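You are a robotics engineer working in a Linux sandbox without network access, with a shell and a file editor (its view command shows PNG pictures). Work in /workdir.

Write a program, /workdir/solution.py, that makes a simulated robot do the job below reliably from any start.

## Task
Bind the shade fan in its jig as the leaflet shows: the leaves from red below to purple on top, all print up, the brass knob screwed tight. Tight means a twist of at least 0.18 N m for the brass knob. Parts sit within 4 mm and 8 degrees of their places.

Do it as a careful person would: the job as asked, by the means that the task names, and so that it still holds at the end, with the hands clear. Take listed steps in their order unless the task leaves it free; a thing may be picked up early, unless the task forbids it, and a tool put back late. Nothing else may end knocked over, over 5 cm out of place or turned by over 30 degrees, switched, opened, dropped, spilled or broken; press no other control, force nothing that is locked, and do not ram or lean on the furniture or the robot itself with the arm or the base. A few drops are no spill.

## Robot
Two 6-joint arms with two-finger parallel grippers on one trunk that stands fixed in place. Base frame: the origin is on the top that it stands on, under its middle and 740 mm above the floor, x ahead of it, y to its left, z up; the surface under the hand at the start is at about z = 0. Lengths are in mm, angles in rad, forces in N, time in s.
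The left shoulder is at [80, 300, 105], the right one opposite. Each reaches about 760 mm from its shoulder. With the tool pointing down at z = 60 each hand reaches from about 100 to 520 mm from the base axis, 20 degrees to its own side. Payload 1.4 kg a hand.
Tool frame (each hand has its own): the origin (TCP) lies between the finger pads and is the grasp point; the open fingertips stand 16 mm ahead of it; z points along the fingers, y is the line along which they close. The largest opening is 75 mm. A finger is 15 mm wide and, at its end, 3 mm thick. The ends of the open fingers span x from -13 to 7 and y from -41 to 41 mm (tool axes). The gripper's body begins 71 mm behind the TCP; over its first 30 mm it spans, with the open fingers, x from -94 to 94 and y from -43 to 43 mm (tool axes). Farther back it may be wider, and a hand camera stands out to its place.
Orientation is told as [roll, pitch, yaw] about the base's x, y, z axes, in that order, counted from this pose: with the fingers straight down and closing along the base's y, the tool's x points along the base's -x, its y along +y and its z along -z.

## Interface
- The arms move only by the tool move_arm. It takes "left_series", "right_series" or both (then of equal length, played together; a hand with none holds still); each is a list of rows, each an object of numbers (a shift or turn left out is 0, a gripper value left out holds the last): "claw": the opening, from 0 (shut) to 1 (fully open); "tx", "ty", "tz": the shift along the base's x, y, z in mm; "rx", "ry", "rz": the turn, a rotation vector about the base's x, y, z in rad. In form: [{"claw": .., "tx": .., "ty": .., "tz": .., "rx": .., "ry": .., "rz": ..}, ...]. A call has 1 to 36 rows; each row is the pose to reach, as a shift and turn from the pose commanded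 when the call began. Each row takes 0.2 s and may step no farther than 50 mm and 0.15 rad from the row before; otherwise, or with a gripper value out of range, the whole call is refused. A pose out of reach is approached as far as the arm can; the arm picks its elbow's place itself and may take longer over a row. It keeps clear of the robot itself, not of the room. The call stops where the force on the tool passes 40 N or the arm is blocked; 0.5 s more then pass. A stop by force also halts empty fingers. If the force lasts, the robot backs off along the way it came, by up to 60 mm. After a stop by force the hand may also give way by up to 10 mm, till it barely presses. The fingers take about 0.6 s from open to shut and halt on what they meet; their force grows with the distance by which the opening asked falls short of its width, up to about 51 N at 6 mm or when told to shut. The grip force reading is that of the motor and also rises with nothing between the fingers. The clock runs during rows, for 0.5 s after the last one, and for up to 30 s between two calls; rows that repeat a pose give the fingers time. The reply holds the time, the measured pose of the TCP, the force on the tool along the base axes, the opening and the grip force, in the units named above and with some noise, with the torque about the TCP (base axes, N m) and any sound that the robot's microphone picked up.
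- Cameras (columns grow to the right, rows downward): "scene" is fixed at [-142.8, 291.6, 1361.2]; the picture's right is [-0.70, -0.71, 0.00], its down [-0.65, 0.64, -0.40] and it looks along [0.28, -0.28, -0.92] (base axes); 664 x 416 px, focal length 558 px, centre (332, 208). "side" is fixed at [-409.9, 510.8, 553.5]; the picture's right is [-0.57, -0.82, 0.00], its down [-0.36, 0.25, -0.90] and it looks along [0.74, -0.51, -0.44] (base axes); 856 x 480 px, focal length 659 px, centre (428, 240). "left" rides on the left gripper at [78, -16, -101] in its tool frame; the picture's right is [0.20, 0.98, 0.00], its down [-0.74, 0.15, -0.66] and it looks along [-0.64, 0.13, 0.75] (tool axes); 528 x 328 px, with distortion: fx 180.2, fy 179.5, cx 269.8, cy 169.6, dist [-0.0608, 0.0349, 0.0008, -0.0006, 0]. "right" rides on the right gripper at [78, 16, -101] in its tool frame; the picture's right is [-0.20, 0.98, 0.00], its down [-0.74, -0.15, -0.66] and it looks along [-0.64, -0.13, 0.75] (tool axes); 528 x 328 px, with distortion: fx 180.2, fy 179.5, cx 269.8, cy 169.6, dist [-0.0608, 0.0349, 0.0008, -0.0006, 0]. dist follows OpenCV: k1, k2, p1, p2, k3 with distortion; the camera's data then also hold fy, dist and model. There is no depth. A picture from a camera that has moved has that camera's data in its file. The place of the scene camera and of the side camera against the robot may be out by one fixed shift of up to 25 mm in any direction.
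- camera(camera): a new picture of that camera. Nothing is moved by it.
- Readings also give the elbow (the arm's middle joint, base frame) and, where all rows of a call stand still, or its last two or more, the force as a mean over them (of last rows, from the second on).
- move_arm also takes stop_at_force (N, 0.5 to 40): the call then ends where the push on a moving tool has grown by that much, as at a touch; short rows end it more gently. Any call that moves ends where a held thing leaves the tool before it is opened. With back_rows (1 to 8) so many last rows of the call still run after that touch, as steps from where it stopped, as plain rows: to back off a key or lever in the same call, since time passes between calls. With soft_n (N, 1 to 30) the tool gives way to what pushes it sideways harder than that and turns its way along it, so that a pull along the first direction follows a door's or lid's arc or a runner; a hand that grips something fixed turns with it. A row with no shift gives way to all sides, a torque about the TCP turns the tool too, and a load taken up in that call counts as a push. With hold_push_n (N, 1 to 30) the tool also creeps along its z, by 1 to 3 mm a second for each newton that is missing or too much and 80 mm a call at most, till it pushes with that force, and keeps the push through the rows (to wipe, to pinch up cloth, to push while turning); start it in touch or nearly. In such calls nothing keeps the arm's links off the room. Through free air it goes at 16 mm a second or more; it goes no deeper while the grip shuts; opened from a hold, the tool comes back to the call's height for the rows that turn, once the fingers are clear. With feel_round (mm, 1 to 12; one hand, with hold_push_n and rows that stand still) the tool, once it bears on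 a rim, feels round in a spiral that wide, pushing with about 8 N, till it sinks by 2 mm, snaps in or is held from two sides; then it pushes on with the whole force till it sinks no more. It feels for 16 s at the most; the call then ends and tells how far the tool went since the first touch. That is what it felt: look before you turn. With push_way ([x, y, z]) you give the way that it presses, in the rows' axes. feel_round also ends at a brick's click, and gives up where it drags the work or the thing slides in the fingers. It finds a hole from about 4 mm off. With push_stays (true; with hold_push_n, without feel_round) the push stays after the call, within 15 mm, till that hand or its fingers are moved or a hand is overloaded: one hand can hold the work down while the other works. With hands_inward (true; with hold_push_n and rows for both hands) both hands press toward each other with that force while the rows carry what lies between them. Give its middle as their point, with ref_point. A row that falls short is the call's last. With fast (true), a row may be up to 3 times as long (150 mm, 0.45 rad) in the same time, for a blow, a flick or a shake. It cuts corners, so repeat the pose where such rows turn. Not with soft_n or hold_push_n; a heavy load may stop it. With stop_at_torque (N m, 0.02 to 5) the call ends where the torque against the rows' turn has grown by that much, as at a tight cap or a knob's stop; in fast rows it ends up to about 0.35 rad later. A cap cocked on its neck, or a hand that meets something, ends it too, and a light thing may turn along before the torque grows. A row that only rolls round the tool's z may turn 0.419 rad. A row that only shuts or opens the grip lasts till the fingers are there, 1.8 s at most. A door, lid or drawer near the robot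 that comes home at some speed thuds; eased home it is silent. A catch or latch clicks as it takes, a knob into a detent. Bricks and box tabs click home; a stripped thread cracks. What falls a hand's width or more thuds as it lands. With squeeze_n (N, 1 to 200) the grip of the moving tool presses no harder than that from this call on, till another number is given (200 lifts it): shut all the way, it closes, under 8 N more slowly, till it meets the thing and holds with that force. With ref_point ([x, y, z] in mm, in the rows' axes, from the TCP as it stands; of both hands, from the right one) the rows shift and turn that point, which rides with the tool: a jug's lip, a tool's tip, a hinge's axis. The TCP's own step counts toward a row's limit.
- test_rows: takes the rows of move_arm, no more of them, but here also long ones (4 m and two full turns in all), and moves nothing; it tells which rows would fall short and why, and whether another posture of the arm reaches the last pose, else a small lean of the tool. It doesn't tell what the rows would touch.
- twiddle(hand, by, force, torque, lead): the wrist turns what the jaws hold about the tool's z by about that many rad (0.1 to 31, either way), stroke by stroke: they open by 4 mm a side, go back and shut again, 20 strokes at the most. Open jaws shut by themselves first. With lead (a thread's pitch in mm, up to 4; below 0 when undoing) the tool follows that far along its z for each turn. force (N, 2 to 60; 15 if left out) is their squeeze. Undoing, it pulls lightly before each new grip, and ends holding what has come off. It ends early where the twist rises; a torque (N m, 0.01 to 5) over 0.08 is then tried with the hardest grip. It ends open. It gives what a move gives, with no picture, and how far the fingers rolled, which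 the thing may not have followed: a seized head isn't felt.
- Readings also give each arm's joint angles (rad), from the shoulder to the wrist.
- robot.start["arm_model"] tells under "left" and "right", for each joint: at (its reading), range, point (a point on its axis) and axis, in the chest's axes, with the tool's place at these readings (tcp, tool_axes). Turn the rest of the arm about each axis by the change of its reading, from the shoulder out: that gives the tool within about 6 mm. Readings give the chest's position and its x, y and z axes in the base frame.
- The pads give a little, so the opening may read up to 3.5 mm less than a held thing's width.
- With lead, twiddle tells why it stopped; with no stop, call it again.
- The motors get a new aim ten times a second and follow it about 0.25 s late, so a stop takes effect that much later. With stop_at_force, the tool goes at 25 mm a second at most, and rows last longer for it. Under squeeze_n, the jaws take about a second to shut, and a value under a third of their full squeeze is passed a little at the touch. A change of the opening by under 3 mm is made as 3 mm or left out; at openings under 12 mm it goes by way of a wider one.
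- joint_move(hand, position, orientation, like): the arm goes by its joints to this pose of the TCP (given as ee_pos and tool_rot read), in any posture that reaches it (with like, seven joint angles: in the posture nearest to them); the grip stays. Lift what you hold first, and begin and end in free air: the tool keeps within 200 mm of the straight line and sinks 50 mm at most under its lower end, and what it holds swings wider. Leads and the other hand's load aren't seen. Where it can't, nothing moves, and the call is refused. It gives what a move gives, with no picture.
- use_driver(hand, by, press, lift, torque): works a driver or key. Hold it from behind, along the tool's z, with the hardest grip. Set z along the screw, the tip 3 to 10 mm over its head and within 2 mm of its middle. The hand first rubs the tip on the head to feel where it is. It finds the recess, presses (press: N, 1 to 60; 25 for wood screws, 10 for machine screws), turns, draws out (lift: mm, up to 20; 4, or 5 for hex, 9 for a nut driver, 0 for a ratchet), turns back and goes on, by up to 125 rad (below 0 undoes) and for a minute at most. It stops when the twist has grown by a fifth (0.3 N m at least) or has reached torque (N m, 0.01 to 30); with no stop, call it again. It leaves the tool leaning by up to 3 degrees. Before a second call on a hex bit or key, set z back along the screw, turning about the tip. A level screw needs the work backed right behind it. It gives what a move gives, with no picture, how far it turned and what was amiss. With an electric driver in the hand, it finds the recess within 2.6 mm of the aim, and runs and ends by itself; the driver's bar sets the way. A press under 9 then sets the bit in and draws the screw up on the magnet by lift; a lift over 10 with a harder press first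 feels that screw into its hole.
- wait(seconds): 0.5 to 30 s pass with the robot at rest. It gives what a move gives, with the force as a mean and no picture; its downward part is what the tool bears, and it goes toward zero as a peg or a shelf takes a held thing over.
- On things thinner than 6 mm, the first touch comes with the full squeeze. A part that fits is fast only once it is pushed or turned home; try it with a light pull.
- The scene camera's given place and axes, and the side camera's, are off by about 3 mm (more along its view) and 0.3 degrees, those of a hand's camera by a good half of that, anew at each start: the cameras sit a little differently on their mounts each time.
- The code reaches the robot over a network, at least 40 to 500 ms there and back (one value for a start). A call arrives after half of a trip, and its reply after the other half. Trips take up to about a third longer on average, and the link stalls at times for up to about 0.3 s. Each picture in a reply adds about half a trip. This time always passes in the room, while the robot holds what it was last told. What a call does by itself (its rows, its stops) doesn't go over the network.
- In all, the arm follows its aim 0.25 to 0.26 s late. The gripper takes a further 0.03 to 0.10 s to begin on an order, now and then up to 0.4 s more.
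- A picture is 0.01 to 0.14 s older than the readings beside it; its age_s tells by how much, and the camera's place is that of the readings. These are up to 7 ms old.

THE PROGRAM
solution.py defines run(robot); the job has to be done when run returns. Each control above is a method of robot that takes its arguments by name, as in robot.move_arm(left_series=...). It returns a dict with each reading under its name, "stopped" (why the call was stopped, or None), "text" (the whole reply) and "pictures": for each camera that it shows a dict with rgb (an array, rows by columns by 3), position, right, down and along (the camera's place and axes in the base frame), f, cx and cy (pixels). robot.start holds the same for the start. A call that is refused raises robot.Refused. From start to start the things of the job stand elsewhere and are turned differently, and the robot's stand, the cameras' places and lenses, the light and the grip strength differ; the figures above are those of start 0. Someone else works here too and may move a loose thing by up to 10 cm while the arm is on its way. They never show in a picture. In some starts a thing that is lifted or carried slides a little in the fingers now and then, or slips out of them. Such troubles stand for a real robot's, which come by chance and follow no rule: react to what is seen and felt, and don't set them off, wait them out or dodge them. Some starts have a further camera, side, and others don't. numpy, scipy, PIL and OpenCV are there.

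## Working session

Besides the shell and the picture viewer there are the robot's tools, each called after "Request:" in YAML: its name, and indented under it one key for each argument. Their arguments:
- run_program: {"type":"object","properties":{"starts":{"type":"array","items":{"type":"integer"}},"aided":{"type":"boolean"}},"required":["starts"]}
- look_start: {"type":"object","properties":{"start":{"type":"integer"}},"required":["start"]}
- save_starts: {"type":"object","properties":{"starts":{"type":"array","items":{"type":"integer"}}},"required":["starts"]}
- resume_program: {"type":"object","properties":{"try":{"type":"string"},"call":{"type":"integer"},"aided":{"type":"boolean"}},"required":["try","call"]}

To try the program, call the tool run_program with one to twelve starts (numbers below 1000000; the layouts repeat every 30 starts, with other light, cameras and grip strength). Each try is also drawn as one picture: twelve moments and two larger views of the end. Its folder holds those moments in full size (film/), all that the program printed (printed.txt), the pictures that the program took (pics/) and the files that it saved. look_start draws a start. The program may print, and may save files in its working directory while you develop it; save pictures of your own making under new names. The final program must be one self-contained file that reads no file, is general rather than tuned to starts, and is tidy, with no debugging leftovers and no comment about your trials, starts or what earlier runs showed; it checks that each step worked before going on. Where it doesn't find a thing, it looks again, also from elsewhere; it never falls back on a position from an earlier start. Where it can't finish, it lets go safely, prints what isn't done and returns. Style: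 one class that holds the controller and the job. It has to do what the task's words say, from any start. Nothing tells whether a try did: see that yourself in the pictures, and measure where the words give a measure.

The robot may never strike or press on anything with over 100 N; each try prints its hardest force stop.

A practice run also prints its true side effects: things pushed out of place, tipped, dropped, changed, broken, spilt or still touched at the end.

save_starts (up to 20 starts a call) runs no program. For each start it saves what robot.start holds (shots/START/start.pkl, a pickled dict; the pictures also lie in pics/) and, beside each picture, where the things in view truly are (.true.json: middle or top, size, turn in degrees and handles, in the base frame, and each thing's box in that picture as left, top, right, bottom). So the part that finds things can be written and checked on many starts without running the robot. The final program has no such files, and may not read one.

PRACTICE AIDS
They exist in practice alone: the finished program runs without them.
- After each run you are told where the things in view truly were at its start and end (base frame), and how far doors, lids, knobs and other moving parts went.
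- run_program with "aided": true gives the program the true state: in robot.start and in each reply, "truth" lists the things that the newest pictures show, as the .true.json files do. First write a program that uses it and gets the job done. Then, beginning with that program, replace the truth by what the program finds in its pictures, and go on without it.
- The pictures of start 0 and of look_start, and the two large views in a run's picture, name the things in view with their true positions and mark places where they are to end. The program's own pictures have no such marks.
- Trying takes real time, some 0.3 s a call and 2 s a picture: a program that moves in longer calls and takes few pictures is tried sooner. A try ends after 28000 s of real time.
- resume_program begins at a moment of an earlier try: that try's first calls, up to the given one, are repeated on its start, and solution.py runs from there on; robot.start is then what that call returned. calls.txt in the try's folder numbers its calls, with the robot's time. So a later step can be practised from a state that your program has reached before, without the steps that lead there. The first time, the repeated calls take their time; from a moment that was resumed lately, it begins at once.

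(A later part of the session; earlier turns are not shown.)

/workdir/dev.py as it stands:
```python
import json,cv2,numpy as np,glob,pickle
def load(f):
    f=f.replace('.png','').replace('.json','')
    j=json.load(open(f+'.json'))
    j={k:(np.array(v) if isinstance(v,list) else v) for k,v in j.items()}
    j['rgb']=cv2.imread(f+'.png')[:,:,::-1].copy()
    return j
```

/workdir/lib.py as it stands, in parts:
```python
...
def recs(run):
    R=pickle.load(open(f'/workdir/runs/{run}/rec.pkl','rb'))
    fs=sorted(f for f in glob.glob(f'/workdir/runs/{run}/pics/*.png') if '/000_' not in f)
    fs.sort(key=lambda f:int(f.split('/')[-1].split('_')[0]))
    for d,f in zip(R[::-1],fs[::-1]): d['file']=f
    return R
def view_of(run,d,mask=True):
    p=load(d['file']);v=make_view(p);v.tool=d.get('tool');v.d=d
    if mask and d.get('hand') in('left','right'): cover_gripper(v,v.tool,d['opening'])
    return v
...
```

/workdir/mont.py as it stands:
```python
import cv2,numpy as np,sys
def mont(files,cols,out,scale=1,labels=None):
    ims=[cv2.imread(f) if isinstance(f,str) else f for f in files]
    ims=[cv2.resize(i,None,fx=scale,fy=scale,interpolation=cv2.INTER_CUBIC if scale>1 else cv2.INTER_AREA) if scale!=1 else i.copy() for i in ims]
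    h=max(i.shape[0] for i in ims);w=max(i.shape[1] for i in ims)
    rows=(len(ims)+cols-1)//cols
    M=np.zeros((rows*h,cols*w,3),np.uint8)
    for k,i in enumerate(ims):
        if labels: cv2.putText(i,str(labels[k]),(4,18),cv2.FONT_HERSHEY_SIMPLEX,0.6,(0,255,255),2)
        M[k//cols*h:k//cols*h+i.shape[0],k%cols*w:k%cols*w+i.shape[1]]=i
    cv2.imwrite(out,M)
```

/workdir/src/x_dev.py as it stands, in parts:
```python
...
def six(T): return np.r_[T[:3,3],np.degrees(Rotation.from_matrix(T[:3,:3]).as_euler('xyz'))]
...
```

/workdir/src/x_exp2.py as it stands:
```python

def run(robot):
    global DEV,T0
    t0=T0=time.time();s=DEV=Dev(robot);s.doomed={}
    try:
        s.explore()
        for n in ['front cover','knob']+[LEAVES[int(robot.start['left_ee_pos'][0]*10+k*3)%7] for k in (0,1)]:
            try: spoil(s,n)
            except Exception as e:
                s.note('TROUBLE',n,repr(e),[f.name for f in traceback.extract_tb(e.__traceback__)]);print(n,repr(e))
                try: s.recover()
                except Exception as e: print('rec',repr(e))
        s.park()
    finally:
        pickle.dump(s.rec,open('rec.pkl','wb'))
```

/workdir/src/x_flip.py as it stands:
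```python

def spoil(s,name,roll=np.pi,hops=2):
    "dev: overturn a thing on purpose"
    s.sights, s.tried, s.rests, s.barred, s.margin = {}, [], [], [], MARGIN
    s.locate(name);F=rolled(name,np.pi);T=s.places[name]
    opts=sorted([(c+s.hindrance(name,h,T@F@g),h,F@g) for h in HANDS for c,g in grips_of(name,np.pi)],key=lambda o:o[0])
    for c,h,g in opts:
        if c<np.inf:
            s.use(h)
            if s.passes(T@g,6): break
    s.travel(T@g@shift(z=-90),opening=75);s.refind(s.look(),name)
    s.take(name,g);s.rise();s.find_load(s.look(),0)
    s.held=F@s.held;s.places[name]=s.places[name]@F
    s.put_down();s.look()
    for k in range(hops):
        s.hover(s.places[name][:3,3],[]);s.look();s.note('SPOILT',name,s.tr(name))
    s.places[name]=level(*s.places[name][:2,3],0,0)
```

View /workdir/v/a.png

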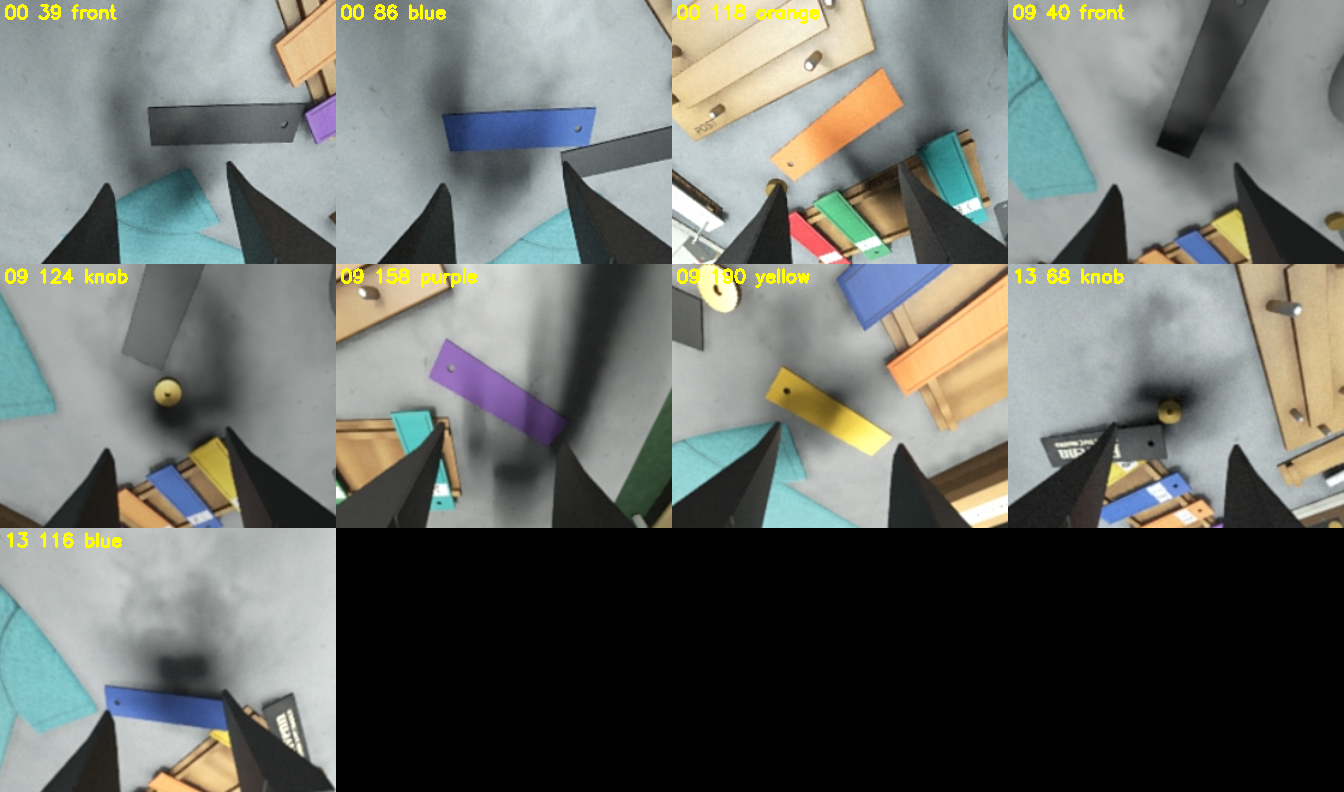

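```bash
cd /workdir; awk '$1==50||$1==44' runs/031_start2100/log.txt | cut -c1-150 | head -8;  awk '$1==82' runs/031_start2113/log.txt | cut -c1-150 | head -4; grep LOCATED runs/031_start2100/log.txt runs/031_start2113/log.txt | grep "knob\|yellow" | cut -c1-170; cat > t44.py <<'EOF'
from lib import *
ims=[];lab=[]
for run,ns in (('031_start2100',(50,)),('031_start2113',(82,)),('031_start2109',None)):
    D={d['n']:d for d in recs(run)}
    if ns is None: ns=[n for n in D if 100<=n<=108][-2:]
    for n in ns:
        d=D[n];v=view_of(run,d,False);ims.append(v.image[:,:,::-1].astype(np.uint8));lab.append('%s %s'%(run[-2:],n));print(six(d['tool']))
mont(ims,2,'v/a.png',labels=lab)
EOF
python3 t44.py
```

```text
50 132       fit knob [330.5 -10.9   3.3  -3.1  -1.6   0. ] d [  3.1 -13.3   5.1  -6.6  -1.    0.1] 37 0.80 1.00
50 132       fit knob [330.6 -12.1   2.6  -4.4  -1.7   0. ] d [ 0.1 -1.2 -0.8 -1.4 -0.1  0. ] 38 0.81 1.00
50 132       fit knob [354.1   7.7  -3.4   4.9  -1.6  -0.1] d [ 4.6  4.8 -3.   1.4 -1.  -0. ] -28 0.28 1.00
50 132       fit knob [354.1   8.   -3.2   5.3  -2.   -0.1] d [ 0.   0.3  0.2  0.4 -0.4 -0. ] -28 0.28 1.00
50 132       fit knob [304.6   5.6  -1.8   2.7  -1.7  -0.1] d [-0.9  2.8 -0.7 -0.8 -1.1  0. ] -41 0.18 1.00
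50 132       fit knob [304.9   5.9  -2.9   2.8  -1.5  -0.1] d [ 0.3  0.2 -1.1  0.1  0.3  0. ] -42 0.17 1.00
50 132       fit knob [330.5 -12.4   2.3  -4.1  -1.2   0.1] d [ 3.1 -7.1  1.3 -4.1 -1.2  0.1] 38 0.80 1.00
50 132       fit knob [330.6 -13.1   1.8  -4.8  -1.4   0.1] d [ 0.1 -0.7 -0.5 -0.7 -0.2  0. ] 38 0.81 1.00
82 192       fit yellow [234.6  29.1  24.7   1.9   2.4 -86.7] d [-5.7 14.2 13.5  2.3  5.  -1.1] -50 0.41 1.00
82 192       fit yellow [234.6  29.4  24.6   2.9   2.7 -86.7] d [-0.3  0.  -0.1  1.1  0.3  0.1] -49 0.41 1.00
82 192       fit yellow [236.6  -4.8  23.2   1.5   1.1 -87.1] d [ 6.2 13.6 10.4  1.9  3.7 -1.5] -66 0.37 1.00
82 192       fit yellow [236.6  -5.3  23.1   1.8   1.3 -87.1] d [ 0.4  0.  -0.1  0.3  0.2  0.1] -68 0.36 1.00
runs/031_start2100/log.txt:45 116 LOCATED knob right [327.5   2.7  -1.1   3.5  -0.6  -0. ] TRUE [328.0, 0.0, 7.0] -60.0 tilt 0 z [0.0, 13.0]
runs/031_start2113/log.txt:36 82 LOCATED knob left [ 82.5 127.7  12.3   0.2  -6.4  -0. ] TRUE [96.0, 136.0, 7.0] -103.0 tilt 0 z [0.0, 13.0]
runs/031_start2113/log.txt:77 171 LOCATED yellow left [220.8  21.8  11.6  -0.5  -2.6 -85.6] TRUE [234.0, 26.0, 16.0] -89.0 tilt 0 z [14.0, 18.0]
[325.8  68.3 133.1 179.7  35.7  90.6]
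[224.3 -52.5 133.6 179.1  36.7 -87. ]
[  90.9  173.   136.4 -179.6   42.9  -60. ]
[ 90.5 171.6  66.1 179.7  42.2 -60.6]
```

View /workdir/v/a.png

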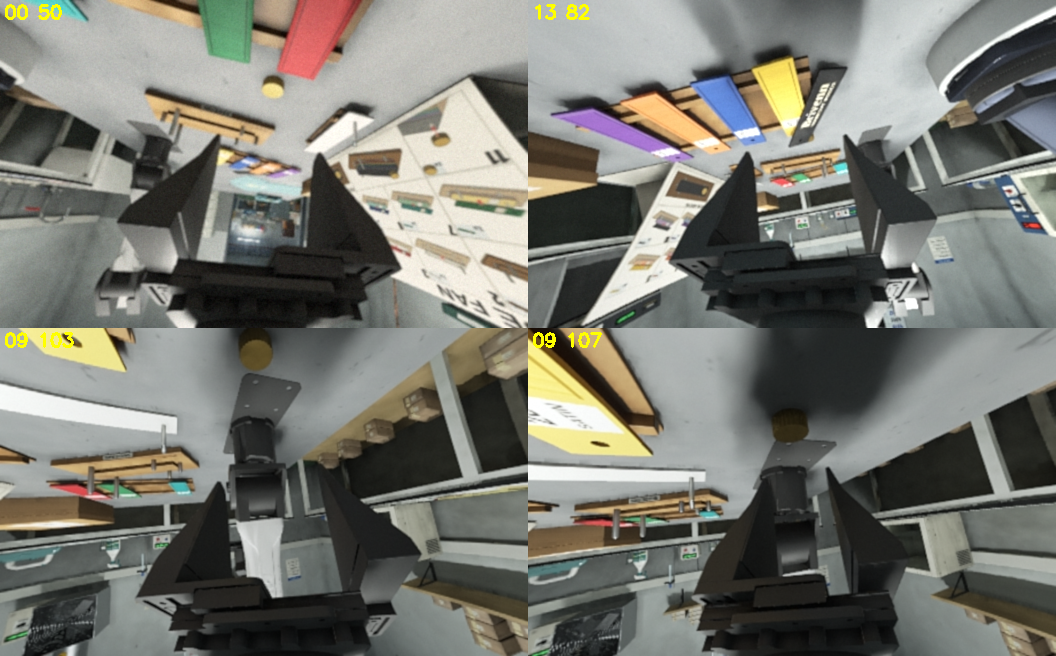

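```bash
cd /workdir && wc -l src/*.py && cat build.sh final.sh && cat src/a_geo.py
```

```text
  124 src/a_geo.py
  319 src/b_vis.py
  161 src/c_find.py
 1032 src/d_job.py
   12 src/x_dev.py
  105 src/x_exp1.py
   15 src/x_exp2.py
   17 src/x_flip.py
   24 src/x_knob.py
  120 src/x_run.py
   16 src/x_self.py
    4 src/z_end.py
 1949 total
cd /workdir; cat src/a_geo.py src/b_vis.py $(ls src/c_find.py 2>/dev/null) src/d_job.py src/x_dev.py src/x_run.py > solution.py; python3 -c "import solution"
cd /workdir; cat src/a_geo.py src/b_vis.py src/c_find.py src/d_job.py src/z_end.py > solution.py; python3 -c "import solution"; python3 chk.py solution.py; wc solution.py
"""Binds the shade fan in its jig: back cover, the leaves from red to purple, front cover and brass knob.

The scene camera gives rough places; everything finer comes from fitting the things' edges to the
pictures of a hand's camera. The arms sag and stick, so a load is always steered by where it shows
against the jig in one picture. Lengths are in mm, angles in rad; poses are 4 x 4 matrices.
"""
import re
from types import SimpleNamespace

import cv2
import numpy as np
from numpy.linalg import inv, norm
from scipy.spatial.transform import Rotation

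UP = np.array([0., 0., 1.])
DOWN = np.diag([-1., 1., -1.])  # the tool's axes with the fingers straight down


# ---------------------------------------------------------------- poses

def unit(v):
    return v / np.maximum(norm(v, axis=-1, keepdims=True), 1e-9)


def turn(vector):
    return Rotation.from_rotvec(vector).as_matrix()


def rotation_vector(R):
    return Rotation.from_matrix(R[:3, :3]).as_rotvec()


def pose(R=np.eye(3), t=(0, 0, 0)):
    T = np.eye(4)
    T[:3, :3], T[:3, 3] = R, t
    return T


def shift(x=0, y=0, z=0):
    return pose(t=(x, y, z))


def level(x, y, z, yaw):
    return pose(turn(UP * yaw), (x, y, z))


def yaw_of(T):
    return np.arctan2(T[1, 0], T[0, 0])


def apply(T, points):
    return np.asarray(points, float) @ T[:3, :3].T + T[:3, 3]


# ---------------------------------------------------------------- arm kinematics

JOINTS = [0, 1, 3, 4, 5, 6]  # of the seven readings, the ones that move


def make_arm(model, chest):
    """The measures of one arm, worked out from the robot's own model of it."""
    arm = SimpleNamespace(
        at=np.array(model['at'])[JOINTS], range=np.array(model['range'])[JOINTS],
        points=np.array(model['point'])[JOINTS] + chest, axes=unit(np.array(model['axis'])[JOINTS]),
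        tool=pose(turn(rotation_vector(np.array(model['tool_axes']).T)), np.array(model['tcp']) + chest))
    tool, points, axes = chain(arm, np.array([0, 0, 1, 1, 1, 0]) * np.pi / 2)
    arm.sign = np.sign([axes[0, 2], axes[4, 0], axes[5, 2]])
    arm.base = points[0, :2]
    arm.shoulder = np.array([points[1, 0] - points[0, 0], points[1, 2]])
    arm.upper = points[2, 2] - points[1, 2]
    arm.fore = (points[3] - points[2])[[0, 2]]
    arm.drop = points[3, 2] - points[4, 2]
    arm.wrist = apply(inv(tool), [points[5, 0], points[5, 1], points[4, 2]])
    return arm


def chain(arm, q):
    """The tool's pose at these joint angles, and a point and the direction of each joint's axis."""
    T, points, axes = np.eye(4), [], []
    for point, axis, R in zip(arm.points, arm.axes, turn(arm.axes * (q - arm.at)[:, None])):
        points.append(apply(T, point))
        axes.append(T[:3, :3] @ axis)
        T = T @ pose(R, point - R @ point)
    return T @ arm.tool, np.array(points), np.array(axes)


def forward(arm, q):
    return chain(arm, q)[0]


def inverse(arm, T):
    """Joint angles for a pose of the tool, whatever their limits."""
    wrist = apply(T, arm.wrist)
    out = wrist[:2] - arm.base
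    heading = np.arctan2(out[1], out[0])
    c, s = unit(out)
    M = np.array([[c, s, 0], [-s, c, 0], [0, 0, 1]]) @ T[:3, :3] @ DOWN
    pitch, side, roll = np.arctan2(M[0, 2], M[2, 2]), -np.arcsin(M[1, 2]), np.arctan2(M[1, 0], M[1, 1])
    r = norm(out) + arm.drop * np.sin(pitch) - arm.shoulder[0]
    z = wrist[2] + arm.drop * np.cos(pitch) - arm.shoulder[1]
    fore = norm(arm.fore)
    cosine = np.clip((r * r + z * z - arm.upper ** 2 - fore ** 2) / (2 * arm.upper * fore), -1, 1)
    bend = np.arccos(cosine)
    lift = np.arctan2(r, z) - np.arctan2(fore * np.sin(bend), arm.upper + fore * cosine)
    elbow = bend + np.pi / 2 - np.arctan2(*arm.fore)
    return np.array([arm.sign[0] * heading, lift, elbow, pitch + np.pi - lift - elbow,
                     np.pi / 2 + arm.sign[1] * side, arm.sign[2] * roll])


def slack(arm, q):
    """How far the nearest joint is from an end of its range, or the elbow from being straight."""
    straight = np.pi / 2 - np.arctan2(*arm.fore)
    return min((q - arm.range[:, 0]).min(), (arm.range[:, 1] - q).min(), q[2] - straight - .3)


def lean_to_reach(arm, T):
    """Joint angles for this pose, with the fingers leaning outward as far as the wrist needs it."""
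    out = unit(T[:2, 3] - arm.base)
    for lean in np.arange(0, .9, .03):
        q = inverse(arm, pose(turn(lean * np.array([out[1], -out[0], 0])) @ T[:3, :3], T[:3, 3]))
        if q[3] < arm.range[3, 1] - .05 and slack(arm, np.r_[q[:5], 0]) > .04:
            break
    return np.clip(q, arm.range[:, 0] + .04, arm.range[:, 1] - .04)
```

```bash
cd /workdir && cat src/b_vis.py
```

```text
# ---------------------------------------------------------------- pictures

def make_view(picture):
    """A picture with its camera; free marks the pixels that nothing known covers."""
    u, _, vt = np.linalg.svd(np.array([picture['right'], picture['down'], picture['along']], float))
    image = np.asarray(picture['rgb'], np.float32)
    free = np.zeros(image.shape[:2], np.uint8)
    free[3:-3, 3:-3] = 1
    pixels = image[:2 * len(image) // 3:4, ::4].reshape(-1, 3)
    top = pixels.max(1)
    grey = pixels[(np.ptp(pixels, axis=1) < .25 * top) & (top > 90) & (top < 250)]
    return SimpleNamespace(
        image=image, free=free, pose=pose((u @ vt).T, picture['position']),
        focal=np.array([picture['f'], picture.get('fy', picture['f'])]),
        centre=np.array([picture['cx'], picture['cy']]) - .5, lens=np.array(picture.get('dist', [0] * 5), float),
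        grey=np.median(grey, 0) if len(grey) > 50 else np.full(3, 170, np.float32))


def project(view, points):
    """The pixels at which these points show."""
    Q = (points - view.pose[:3, 3]) @ view.pose[:3, :3]
    z = np.maximum(Q[..., 2], 1e-3)
    x, y = Q[..., 0] / z, Q[..., 1] / z
    r = x * x + y * y
    k1, k2, p1, p2 = view.lens[:4]
    g = 1 + r * (k1 + r * k2)
    uv = np.stack([x * g + 2 * p1 * x * y + p2 * (r + 2 * x * x), y * g + p1 * (r + 2 * y * y) + 2 * p2 * x * y], -1)
    return np.clip(uv * view.focal + view.centre, -2e4, 2e4)


def sample(view, uv):
    """The colours at a grid of pixels."""
    uv = uv.astype(np.float32)
    found = cv2.remap(view.image, uv[..., 0], uv[..., 1], cv2.INTER_CUBIC, borderMode=cv2.BORDER_REPLICATE)
    return np.clip(found, 1, 255)


def sees(view, uv):
    """Which of these pixels are in the picture and not covered."""
    rows, columns = view.free.shape
    return view.free[np.clip(uv[..., 1] + .5, 0, rows - 1).astype(int),
                     np.clip(uv[..., 0] + .5, 0, columns - 1).astype(int)] > 0


def cover(view, corners, margin=2):
    """Marks as covered what lies behind the convex body with these corners."""
    corners = np.asarray(corners, float)
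    parts = np.linspace(0, .5, 5)[:, None, None, None]
    uv = project(view, (corners[:, None] * parts + corners * (1 - parts)).reshape(-1, 3))
    hull = cv2.convexHull(np.round(uv).astype(np.int32))
    cv2.fillConvexPoly(view.free, hull, 0)
    cv2.polylines(view.free, [hull], True, 0, 2 * margin)


def corners_of(low, high):
    return np.array([(x, y, z) for x in (low[0], high[0]) for y in (low[1], high[1]) for z in (low[2], high[2])], float)


FINGER = np.array([(7, 0, 16), (-5, 0, 16), (7, 3, 16), (-5, 3, 16), (7, 0, -62), (5, 25, -60), (-45, 0, -27),
                   (-90, 0, -52)], float)
PALM = corners_of((-90, -75, -75), (2, 75, -58))


def cover_gripper(view, tool, opening):
    for side in (1, -1):
        cover(view, apply(tool, (FINGER + (0, opening / 2, 0)) * (1, side, 1)))
    cover(view, apply(tool, PALM))


def cover_arm(view, arm, q):
    tool, points, _ = chain(arm, q)
    joints = [np.r_[arm.base, 0], points[1], points[2], points[3], apply(tool, arm.wrist)]
    for a, b in zip(joints, joints[1:]):
        cover(view, np.r_[corners_of(a - 32, a + 32), corners_of(b - 32, b + 32)])
    cover(view, apply(tool, np.r_[corners_of((-95, -45, -130), (100, 45, -60)), corners_of((-5, -41, 0), (7, 41, 16))]))


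# ---------------------------------------------------------------- shapes of the things
# A shape is an array of edge points: place (3), direction (3) and kind. An outline has the thing on its left.

STEP, OUTLINE, PRINTED = range(3)
LENGTH, WIDTH, THICK = 160, 42, 4
HOLE = np.array([-64.4, 0, 0])  # a plate's hole, and the foot of the back cover's post
POST = 45  # the tip of the post above the back cover's underside
SEAT = 22  # the back cover's underside above the jig's
PINS = [(60, 25.8, 64.5), (60, -25.8, 64.5), (-49.8, 25.8, 34), (-49.8, -25.8, 34), (84.8, 0, 34), (-84.8, 0, 34)]
KNOB_RADIUS, KNOB_HEIGHT = 13.7, 13
LEAVES = ['red', 'orange', 'yellow', 'green', 'teal', 'blue', 'purple']
PLATES = ['back cover'] + LEAVES + ['front cover']
TOPS = {'knob': KNOB_HEIGHT, 'jig': 12}


def line(a, b, step=3, kind=STEP, margin=1.5):
    a, b = np.array(a, float), np.array(b, float)
    length = norm(b - a)
    parts = np.linspace(margin, length - margin, max(2, int(length / step)))[:, None] / length
    return np.c_[a + (b - a) * parts, np.tile(np.r_[unit(b - a), kind], (len(parts), 1))]


def ring(centre, radius, count, kind=STEP):
    a = np.arange(count) * 2 * np.pi / count
    return np.c_[centre + radius * np.c_[np.cos(a), np.sin(a), 0 * a], -np.sin(a), np.cos(a), 0 * a, kind + 0 * a]


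def rectangle(x0, x1, y, heights, step=3, kind=STEP):
    """Edges of a rectangle, each at its own height; None leaves one out."""
    c = [(x1, -y), (x1, y), (x0, y), (x0, -y)]
    return [line(c[i] + (z,), c[(i + 1) % 4] + (z,), step, kind) for i, z in enumerate(heights) if z is not None]


def facing(x, y, eye):
    """How far the eye stands out beyond each side of a block, as a slope."""
    return np.array([eye[0] - x, eye[1] - y, -eye[0] - x, -eye[1] - y]) / max(eye[2], 1)


def rod(x, y, radius, z0, z1, eye, step=2.5):
    """The two sides of an upright rod, as they show from the eye."""
    way = eye[:2] - (x, y)
    if norm(way) < 3 * radius:
        return []
    angles = np.arctan2(way[1], way[0]) + np.array([1, -1]) * np.arccos(radius / norm(way))
    sides = [(x + radius * np.cos(a), y + radius * np.sin(a)) for a in angles]
    return [line(s + (z0,), s + (z1,), step, margin=.5) for s in sides]


def unhidden(edges, low, high, eye):
    """The edge points whose line to the eye passes clear of a block."""
    edges = np.concatenate(edges)
    way = eye - edges[:, :3] + 1e-6
    a, b = (np.array(low) - edges[:, :3]) / way, (np.array(high) - edges[:, :3]) / way
    return edges[np.maximum(np.minimum(a, b).max(1), 0) >= np.maximum(a, b).min(1)]


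def rolled(name, angle=np.pi):
    """Rolls a thing over about the lengthwise axis through its middle."""
    middle = shift(z=TOPS.get(name, THICK) / 2)
    return middle @ pose(turn([angle, 0, 0])) @ inv(middle)


def roll_of(T):
    """By how many quarter turns a thing at this pose has rolled over, as an angle."""
    return np.round(np.arctan2(T[2, 1], T[2, 2]) / (np.pi / 2)) * np.pi / 2


def plate_shape(name, eye, blank=False):
    """A cover or a leaf, with its hole or post and its print."""
    if eye[2] < 0 and name != 'back cover':
        return seen_from(rolled(name), lambda eye: plate_shape(name, eye, True))(eye)
    heights = np.where(facing(LENGTH / 2, WIDTH / 2, eye) > 0, 0, THICK)
    edges = rectangle(-LENGTH / 2, LENGTH / 2, WIDTH / 2, heights, kind=OUTLINE)
    edges += edges[::2]
    if name == 'back cover':
        edges += rod(HOLE[0], 0, 2.8, THICK + 1, POST - 2, eye, 2) + [ring(HOLE + UP * POST, 1.9, 10)]
    else:
        edges += [ring(HOLE + UP * THICK, 3.6, 20)]
    if name in LEAVES and not blank:
        edges += rectangle(-48.8, -26.2, 18.3, [THICK] * 4)
        edges += rectangle(-22, 77, 16.3, [None, THICK, None, THICK], 4, PRINTED)
    return np.concatenate(edges)


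def jig_shape(layers, top, eye):
    """The jig with so many plates in it; top is the pose of the uppermost one, where that is known."""
    slopes = facing(107.6, 42.65, eye)
    edges = rectangle(-107.6, 107.6, 42.65, [11.8 if s < .05 or s > .2 else None for s in slopes], kind=OUTLINE)
    edges += rectangle(-107.6, 107.6, 42.65, [.5 if s > .05 else None for s in slopes])
    for x, y, height in PINS:
        edges += [ring((x, y, height), 2, 10)] + rod(x, y, 3.9, 14, height - 4, eye)
    if not layers:
        return np.concatenate(edges + rectangle(-77.4, 77.4, 12.5, [SEAT] * 4))
    edges = unhidden(edges, (-82, -23, SEAT), (82, 23, SEAT + THICK * layers + 1), eye)
    return edges if top is None else np.r_[edges, seen_from(inv(top), plain(shape_of(PLATES[layers - 1])))(eye)]


def post_shape(layers, eye):
    return np.concatenate([ring((0, 0, 0), 2, 14)] + rod(0, 0, 2.8, THICK * layers + 1 - POST, -2, eye, 1.5))


def knob_shape(eye):
    """The knob's sides, and the rims of its faces as far as they show."""
    edges = rod(0, 0, KNOB_RADIUS, 1, KNOB_HEIGHT - 1, eye, 2)
    for z, beyond in ((KNOB_HEIGHT, eye[2] - KNOB_HEIGHT), (0, -eye[2])):
        rim = ring((0, 0, z), KNOB_RADIUS, 40 if beyond > 0 else 32)
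        ahead = rim[:, :2] @ eye[:2] / KNOB_RADIUS - KNOB_RADIUS
        edges.append(rim if beyond > .2 * norm(eye) else rim[ahead > .25 * abs(eye[2])])
    return np.concatenate(edges)


def shape_of(name, layers=0, top=None):
    """A function that gives a thing's edges for a place of the eye in its frame."""
    if name == 'jig':
        return lambda eye: jig_shape(layers, top, eye)
    return knob_shape if name == 'knob' else lambda eye: plate_shape(name, eye)


def plain(shape):
    """The same shape, without regard to the colour inside its outline."""
    def edges_from(eye):
        edges = shape(eye)
        edges[edges[:, 6] == OUTLINE, 6] = STEP
        return edges
    return edges_from


def seen_from(frame, shape):
    """The same shape, told in another frame."""
    def moved(eye):
        edges = shape(apply(frame, eye))
        return np.c_[apply(inv(frame), edges[:, :3]), edges[:, 3:6] @ frame[:3, :3], edges[:, 6]]
    return moved


def blocks_of(name, layers=0):
    """The thing as upright blocks, its main body first: middle, half length, half width and height."""
    if name == 'knob':
        return [(0, 0, KNOB_RADIUS, KNOB_RADIUS, KNOB_HEIGHT)]
    if name == 'jig':
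        return ([(0, 0, 107.6, 42.5, TOPS['jig']), (0, 0, LENGTH / 2, WIDTH / 2, SEAT + THICK * layers)]
                + [(x, y, 4, 4, top) for x, y, top in PINS + [(HOLE[0], 0, SEAT + POST)]])
    return [(0, 0, LENGTH / 2, WIDTH / 2, THICK)] + [(HOLE[0], 0, 3, 3, POST)] * (name == 'back cover')


def body_of(name):
    """The corners of a thing's main body."""
    _, _, x, y, top = blocks_of(name)[0]
    return corners_of((-x, -y, 0), (x, y, top))


# ---------------------------------------------------------------- fitting a shape to a picture

HUES = dict(red=-1, orange=25, yellow=48, green=140, teal=180, blue=223, purple=271, jig=33, knob=43)


def tint(view, colours, name):
    """How much of a thing's own colour these colours have, in light or shade."""
    r, g, b = np.moveaxis((colours + 12) / view.grey, -1, 0)
    light = (r + g + b) / 3
    chroma = (r - (g + b) / 2 + .866j * (g - b)) / (1.5 * light)
    if name not in HUES:
        return np.log(light) * (.6 if name == 'back cover' else -.4) - 1.5 * abs(chroma)
    chroma = chroma * np.exp(-1j * np.radians(HUES[name]))
    return chroma.real - 1.5 * abs(chroma.imag)


def edge_offers(view, name, edges, T, reach):
    """For each edge point: its pixel, its normal, and the offsets and weights of what may be its edge along that."""
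    points = apply(T, edges[:, :3])
    uv = project(view, points)
    along = unit(project(view, points + .1 * edges[:, 3:6] @ T[:3, :3].T) - uv)
    normal = np.c_[-along[:, 1], along[:, 0]]
    offsets = np.arange(-reach - 2.5, reach + 2.51, .5)
    grid = uv[:, None] + normal[:, None] * offsets[:, None]
    profile = sum(sample(view, grid + along[:, None] * k) for k in (-1, 0, 1)) / 3

    def at(values, pixels):
        return values[:, 4 + int(2 * pixels):len(offsets) - 4 + int(2 * pixels)]

    light, own = profile.mean(2), tint(view, profile, name)
    step = norm(at(profile, .5) - at(profile, -.5), axis=2)
    strength = np.minimum(step, .6 * norm(at(profile, 2) - at(profile, -2), axis=2))
    printed = edges[:, 6] == PRINTED
    step[printed] = (at(light, 1.5) + at(light, -1.5) - 2 * at(light, 0))[printed]
    strength[printed] = 2.5 * np.maximum(np.minimum(at(light, 1.5), at(light, -1.5)) - at(light, 0), 0)[printed]
    weight = strength ** 2 / (strength ** 2 + (5 + .04 * at(light, 0)) ** 2)
    outline = edges[:, 6] == OUTLINE
    weight[outline] *= np.clip(.3 + 10 * (at(own, -1.5) - at(own, 1.5)), .1, 1)[outline]
    before, here, after = step[:, :-2], step[:, 1:-1], step[:, 2:]
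    weight = weight[:, 1:-1] * ((here > before) & (here >= after) & sees(view, grid[:, 5:-5]))
    exact = offsets[5:-5] + .25 * (before - after) / np.minimum(before - 2 * here + after, -1e-6)
    best = np.argsort(-weight, axis=1)[:, :2 + reach // 2]
    return uv, normal, np.take_along_axis(exact, best, 1).clip(-99, 99), np.take_along_axis(weight, best, 1)


def likeliest(J, offsets, weights, sure, back, reach):
    """Searches all small changes of pose for the one that brings most edge points onto an edge."""
    chance = np.random.default_rng(0)
    places = np.arange(-reach - 1, reach + 1.01, .5)
    changes = chance.normal(size=(1500, 6)) / np.sqrt(np.diag(sure)) - back
    changes[:300] = .3 * chance.normal(size=(300, 6)) / np.sqrt(np.diag(sure))
    for blur in np.geomspace(max(1, reach / 5), .7, 6):
        worth = (weights[..., None] * np.exp(-.5 * ((places - offsets[..., None]) / blur) ** 2)).max(1)
        cells = np.clip(2 * (changes @ J.T - places[0]) + .5, 0, len(places) - 1).astype(int)
        value = worth[np.arange(len(J)), cells].sum(1) - ((changes + back) ** 2 @ np.diag(sure))
        best = changes[np.argsort(-value)[:40]]
        steps = np.linalg.cholesky(inv(3 * J.T @ J / len(J) / blur ** 2 + 4 * sure))
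        changes = np.r_[best, np.repeat(best, 12, 0) + chance.normal(size=(480, 6)) @ steps.T]
    return best[0]


def fit(view, name, shape, guess, spread, reaches=(12, 5, 2, 2)):
    """The pose at which a shape's edges lie on the picture's. spread: how far off the guess may be, in its axes.

    With the pose come the count and the share of the edge points that are met, and that share for the tall parts."""
    T, axes, sure = guess, guess[:3, :3], np.diag(1 / np.array(spread, float) ** 2)
    for reach in reaches:
        edges = shape(apply(inv(T), view.pose[:3, 3]))
        edges = edges[sees(view, project(view, apply(T, edges[:, :3])))]
        if len(edges) < 12:
            return SimpleNamespace(pose=guess, score=-np.inf, share=0, count=0)
        uv, normal, offsets, weights = edge_offers(view, name, edges, T, reach)
        points, rows = apply(T, edges[:, :3]), np.arange(len(edges))
        slope = np.stack([((project(view, points + .1 * e) - uv) * normal).sum(1) * 10 for e in np.eye(3)], 1)
        J = np.c_[np.cross(points - T[:3, 3], slope) @ axes, slope @ axes]
        back = np.r_[rotation_vector(inv(guess) @ T), apply(inv(guess), T[:3, 3])]
        change = likeliest(J, offsets, weights, sure, back, reach) if reach > 2 else np.zeros(6)
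        for scale in (1.2, .9, .7, .7):
            misses = offsets - (J @ change)[:, None]
            trusts = weights / (1 + (misses / scale) ** 2) ** 2
            best = trusts.argmax(1)
            trust = 1.5 * trusts[rows, best]
            H = J.T @ (J * trust[:, None]) + sure
            change = np.linalg.solve(H, J.T @ (trust * offsets[rows, best]) - sure @ back)
        T = pose(turn(axes @ change[:3]) @ T[:3, :3], T[:3, 3] + axes @ change[3:])
    hits = weights[rows, best] * np.exp(-.5 * (misses[rows, best] / .7) ** 2)
    tall = hits[edges[:, 2] > 13.5]
    return SimpleNamespace(pose=T, score=(2 * hits - 1).sum() + len(tall) / 2, share=hits.mean(), count=hits.sum(),
                           tall=(tall.sum() + 2) / (len(tall) + 2))
```

```bash
cd /workdir && cat src/c_find.py
```

```text
# ---------------------------------------------------------------- searching a picture

CELL = 4  # the size of a map's cell
FAINTEST = {'orange': .2, 'yellow': .13, 'jig': .04, 'back cover': 0, 'front cover': -.2, 'knob': .05}


def plan_view(view, low, high, z):
    """The picture as a map of the level plane at this height: its colours, and which cells are seen."""
    x, y = np.meshgrid(np.arange(low[0], high[0], CELL), np.arange(low[1], high[1], CELL), indexing='ij')
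    points = np.stack([x, y, z + 0 * x], -1)
    uv = project(view, points)
    ahead = unit(points - view.pose[:3, 3]) @ view.pose[:3, 2] > .4
    return sample(view, uv), sees(view, uv) & ahead


def patch(x0, x1, y0, y1, across=2):
    along = round((x1 - x0) / 14) + 1
    return np.array([(x, y) for x in np.linspace(x0, x1, along) for y in np.linspace(y0, y1, across)])


def zones_of(name):
    """Where a thing shows its own colour, where that has ended, and where it bears white marks."""
    if name == 'knob':
        circle = ring(np.zeros(3), 1, 16)[:, :2]
        return np.split(8 * circle, 2), np.split(23 * circle, 8), []
    x, y = (107, 42) if name == 'jig' else (LENGTH / 2, WIDTH / 2)
    around = [patch(10 - x, x - 10, side, side, 1) for side in (y + 8, -y - 8)]
    around += [patch(end, end, 10 - y, y - 10, 3) for end in (x + 8, -x - 8)]
    if name == 'front cover':
        return ([patch(-52, -34, -12, 12, 3), patch(-74, -74, -12, 12), patch(72, 72, -12, 12, 3)], around,
                [patch(start, start + 16, -8, 8, 4) for start in (-16, 10, 36)])
    if name in ('jig', 'back cover'):
        return [patch(x * a, x * b, 9 - y, y - 9) for a, b in ((-.9, -.4), (-.25, .25), (.4, .9))], around, []
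    return ([patch(-72, -57, -13, 13), patch(-16, 20, -12, 12), patch(36, 72, -12, 12)], around,
            2 * [patch(-42, -33, -12, 12, 3)])


def candidates(view, name, low, high, z, count=4):
    """The level poses on this plane at which the picture looks most like the thing, each with a score up to 1."""
    pad = 32
    colours, seen = plan_view(view, np.array(low) - CELL * pad, np.array(high) + CELL * pad, z)
    own, white = tint(view, colours, name), tint(view, colours, 'back cover')
    light = np.log(((colours + 12) / view.grey).mean(2))
    if name == 'knob':
        own = own.clip(0) + .6 * light.clip(0)
    grain = np.sqrt(cv2.blur((light - cv2.blur(light, (3, 3))) ** 2, (2, 2)).clip(0))
    layers = np.float32([own, white, light, grain, np.ones_like(own)] * seen[None])
    rows, columns = np.array(own.shape) - 2 * pad
    inside, around, marks = zones_of(name)
    best, best_yaw = np.zeros((2, rows, columns), np.float32)
    for yaw in np.radians(np.arange(0, 1 if name == 'knob' else 360 if marks else 180, 5)):
        def means(zone):
            cells = np.round(zone @ turn(UP * yaw)[:2, :2].T / CELL).astype(int) + pad
            total = sum(layers[:, i:i + rows, j:j + columns] for i, j in cells)
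            share = np.where(total[4] > .4 * len(cells), total[4], np.nan)
            return SimpleNamespace(**dict(zip(('own', 'white', 'light', 'grain'), total[:4] / share)))

        parts, borders, prints = ([means(zone) for zone in zones] for zones in (inside, around, marks))
        body = np.fmax(parts[0].own, parts[-1].own)
        cues = [(part.own - FAINTEST.get(name, .08)) / .15 for part in parts]
        cues += [(body - border.own) / .17 for border in borders]
        if name == 'front cover':
            cues += [np.minimum((mark.grain - parts[0].grain) / .1, (mark.white + .2) / .15) for mark in prints]
            cues += [np.minimum((mark.light - parts[0].light) / .3, (mark.light + .3) / .3) for mark in prints]
        else:
            cues += [np.minimum(mark.white - parts[0].white, mark.white + .25) / .2 for mark in prints]
        if name == 'knob':
            cues += 2 * [1.3 - np.ptp([border.white for border in borders], axis=0) / .2]
        cues = np.nan_to_num(cues, nan=.25)
        score = np.exp(2 * np.log(cues.clip(.03, 1) + .02 * cues.clip(0, 3)).mean(0))
        best_yaw[score > best] = yaw
        best = np.maximum(best, score)
    found = []
    for _ in range(count):
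        i, j = np.unravel_index(best.argmax(), best.shape)
        place = level(low[0] + CELL * i, low[1] + CELL * j, z - TOPS.get(name, THICK), best_yaw[i, j])
        found.append((best[i, j], place))
        cv2.circle(best, (int(j), int(i)), 10, 0, -1)
    return found


def has_colour(view, name, T):
    """Whether the thing at this pose shows its own colour."""
    zone = np.concatenate(zones_of(name)[0])
    uv = project(view, apply(T, np.c_[zone, np.full(len(zone), TOPS.get(name, THICK))]))
    uv = uv[sees(view, uv)]
    if len(uv) < 3:
        return False
    colours = sample(view, uv[None])[0]
    own = tint(view, colours, name)
    if name in LEAVES and max(LEAVES, key=lambda leaf: np.percentile(tint(view, colours, leaf), 70)) != name:
        return False
    if name == 'knob':
        return .27 < np.median(own) < .42
    return np.percentile(own, 70) > (-.15 if 'cover' in name else .06)


def is_good(view, name, found):
    """Whether a fit can be trusted; a knob that glints has to be told by its outline alone."""
    if name == 'knob':
        return found.count > 15 and found.share > (.58 if has_colour(view, name, found.pose) else .82)
    return (found.share > .55 and found.count > 40 and found.tall > (.42 if name == 'jig' else .3)
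            and has_colour(view, name, found.pose))


def hints(view, name, layers, low, high, z=14, count=4):
    """Candidates for a thing; a jig that holds plates is sought by the uppermost one."""
    if name != 'jig' or not layers:
        return candidates(view, name, low, high, z, count)
    found = candidates(view, PLATES[layers - 1], low, high, SEAT + THICK * layers, count)
    return [(score, level(*T[:2, 3], 0, yaw_of(T))) for score, T in found]


def recognise(view, name, guess, layers=0, top=None, reach=130):
    """Searches the picture round a guess for a thing, however it lies; gives its pose or None.

    A jig that holds plates is taken to point the same way as the guess."""
    def starts():
        yield guess
        for z in (14, 42, 68)[:1 if name == 'jig' else 3]:
            for score, T in hints(view, name, layers, guess[:2, 3] - reach, guess[:2, 3] + reach, z, 2):
                if score > .12:
                    yield T

    shape, best, highest = shape_of(name, layers, top), None, 18 if name == 'jig' else 80
    ends = [level(0, 0, 0, yaw) for yaw in ((0, np.pi) if name in ('jig', 'back cover') else (0,))]
    changes = [shift(x) for x in (0, 22, -22)]
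    if name in PLATES:
        leans = (.25, 0, 0), (.5, 0, 0), (0, .2, 0)
        changes += [pose(turn(np.multiply(lean, side))) for lean in leans for side in (1, -1)]
    for T in starts():
        for change in changes:
            for start in (T @ change @ end for end in ends):
                if name == 'jig' and layers and start[:3, 0] @ guess[:3, 0] < 0:
                    continue
                found = fit(view, name, shape, start, (.08, .07, .08, 9, 9, 8), (16, 6, 2, 2))
                found = fit(view, name, shape, found.pose, (.08, .05, .04, 4, 4, 4), (6, 2, 2))
                better = not best or found.score > best.score
                if better and is_good(view, name, found) and -18 < found.pose[2, 3] < highest:
                    best = found
            if best and best.share > .76:
                return best.pose
        if best and best.share > .65:
            break
    return best and best.pose


def occupied(view, low, high):
    """A map of where something other than the bare table shows, and of where the picture shows anything."""
    colours, seen = plan_view(view, low, high, 0)
    colours = (colours + 12) / view.grey
    light = np.log(colours.mean(2))
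    hue = cv2.blur(colours / colours.mean(2, keepdims=True), (2, 2))
    busy = (np.ptp(hue, axis=2) > .14) | (abs(light - cv2.medianBlur(np.float32(light), 5)) > .12)
    busy |= np.hypot(*np.gradient(light)) > .07
    _, labels, measures, _ = cv2.connectedComponentsWithStats(np.uint8(busy & seen))
    busy &= seen & (measures[labels, cv2.CC_STAT_AREA] > 20)
    disc = cv2.getStructuringElement(cv2.MORPH_ELLIPSE, (11, 11))
    return cv2.morphologyEx(np.uint8(busy), cv2.MORPH_CLOSE, disc) > 0, seen
```

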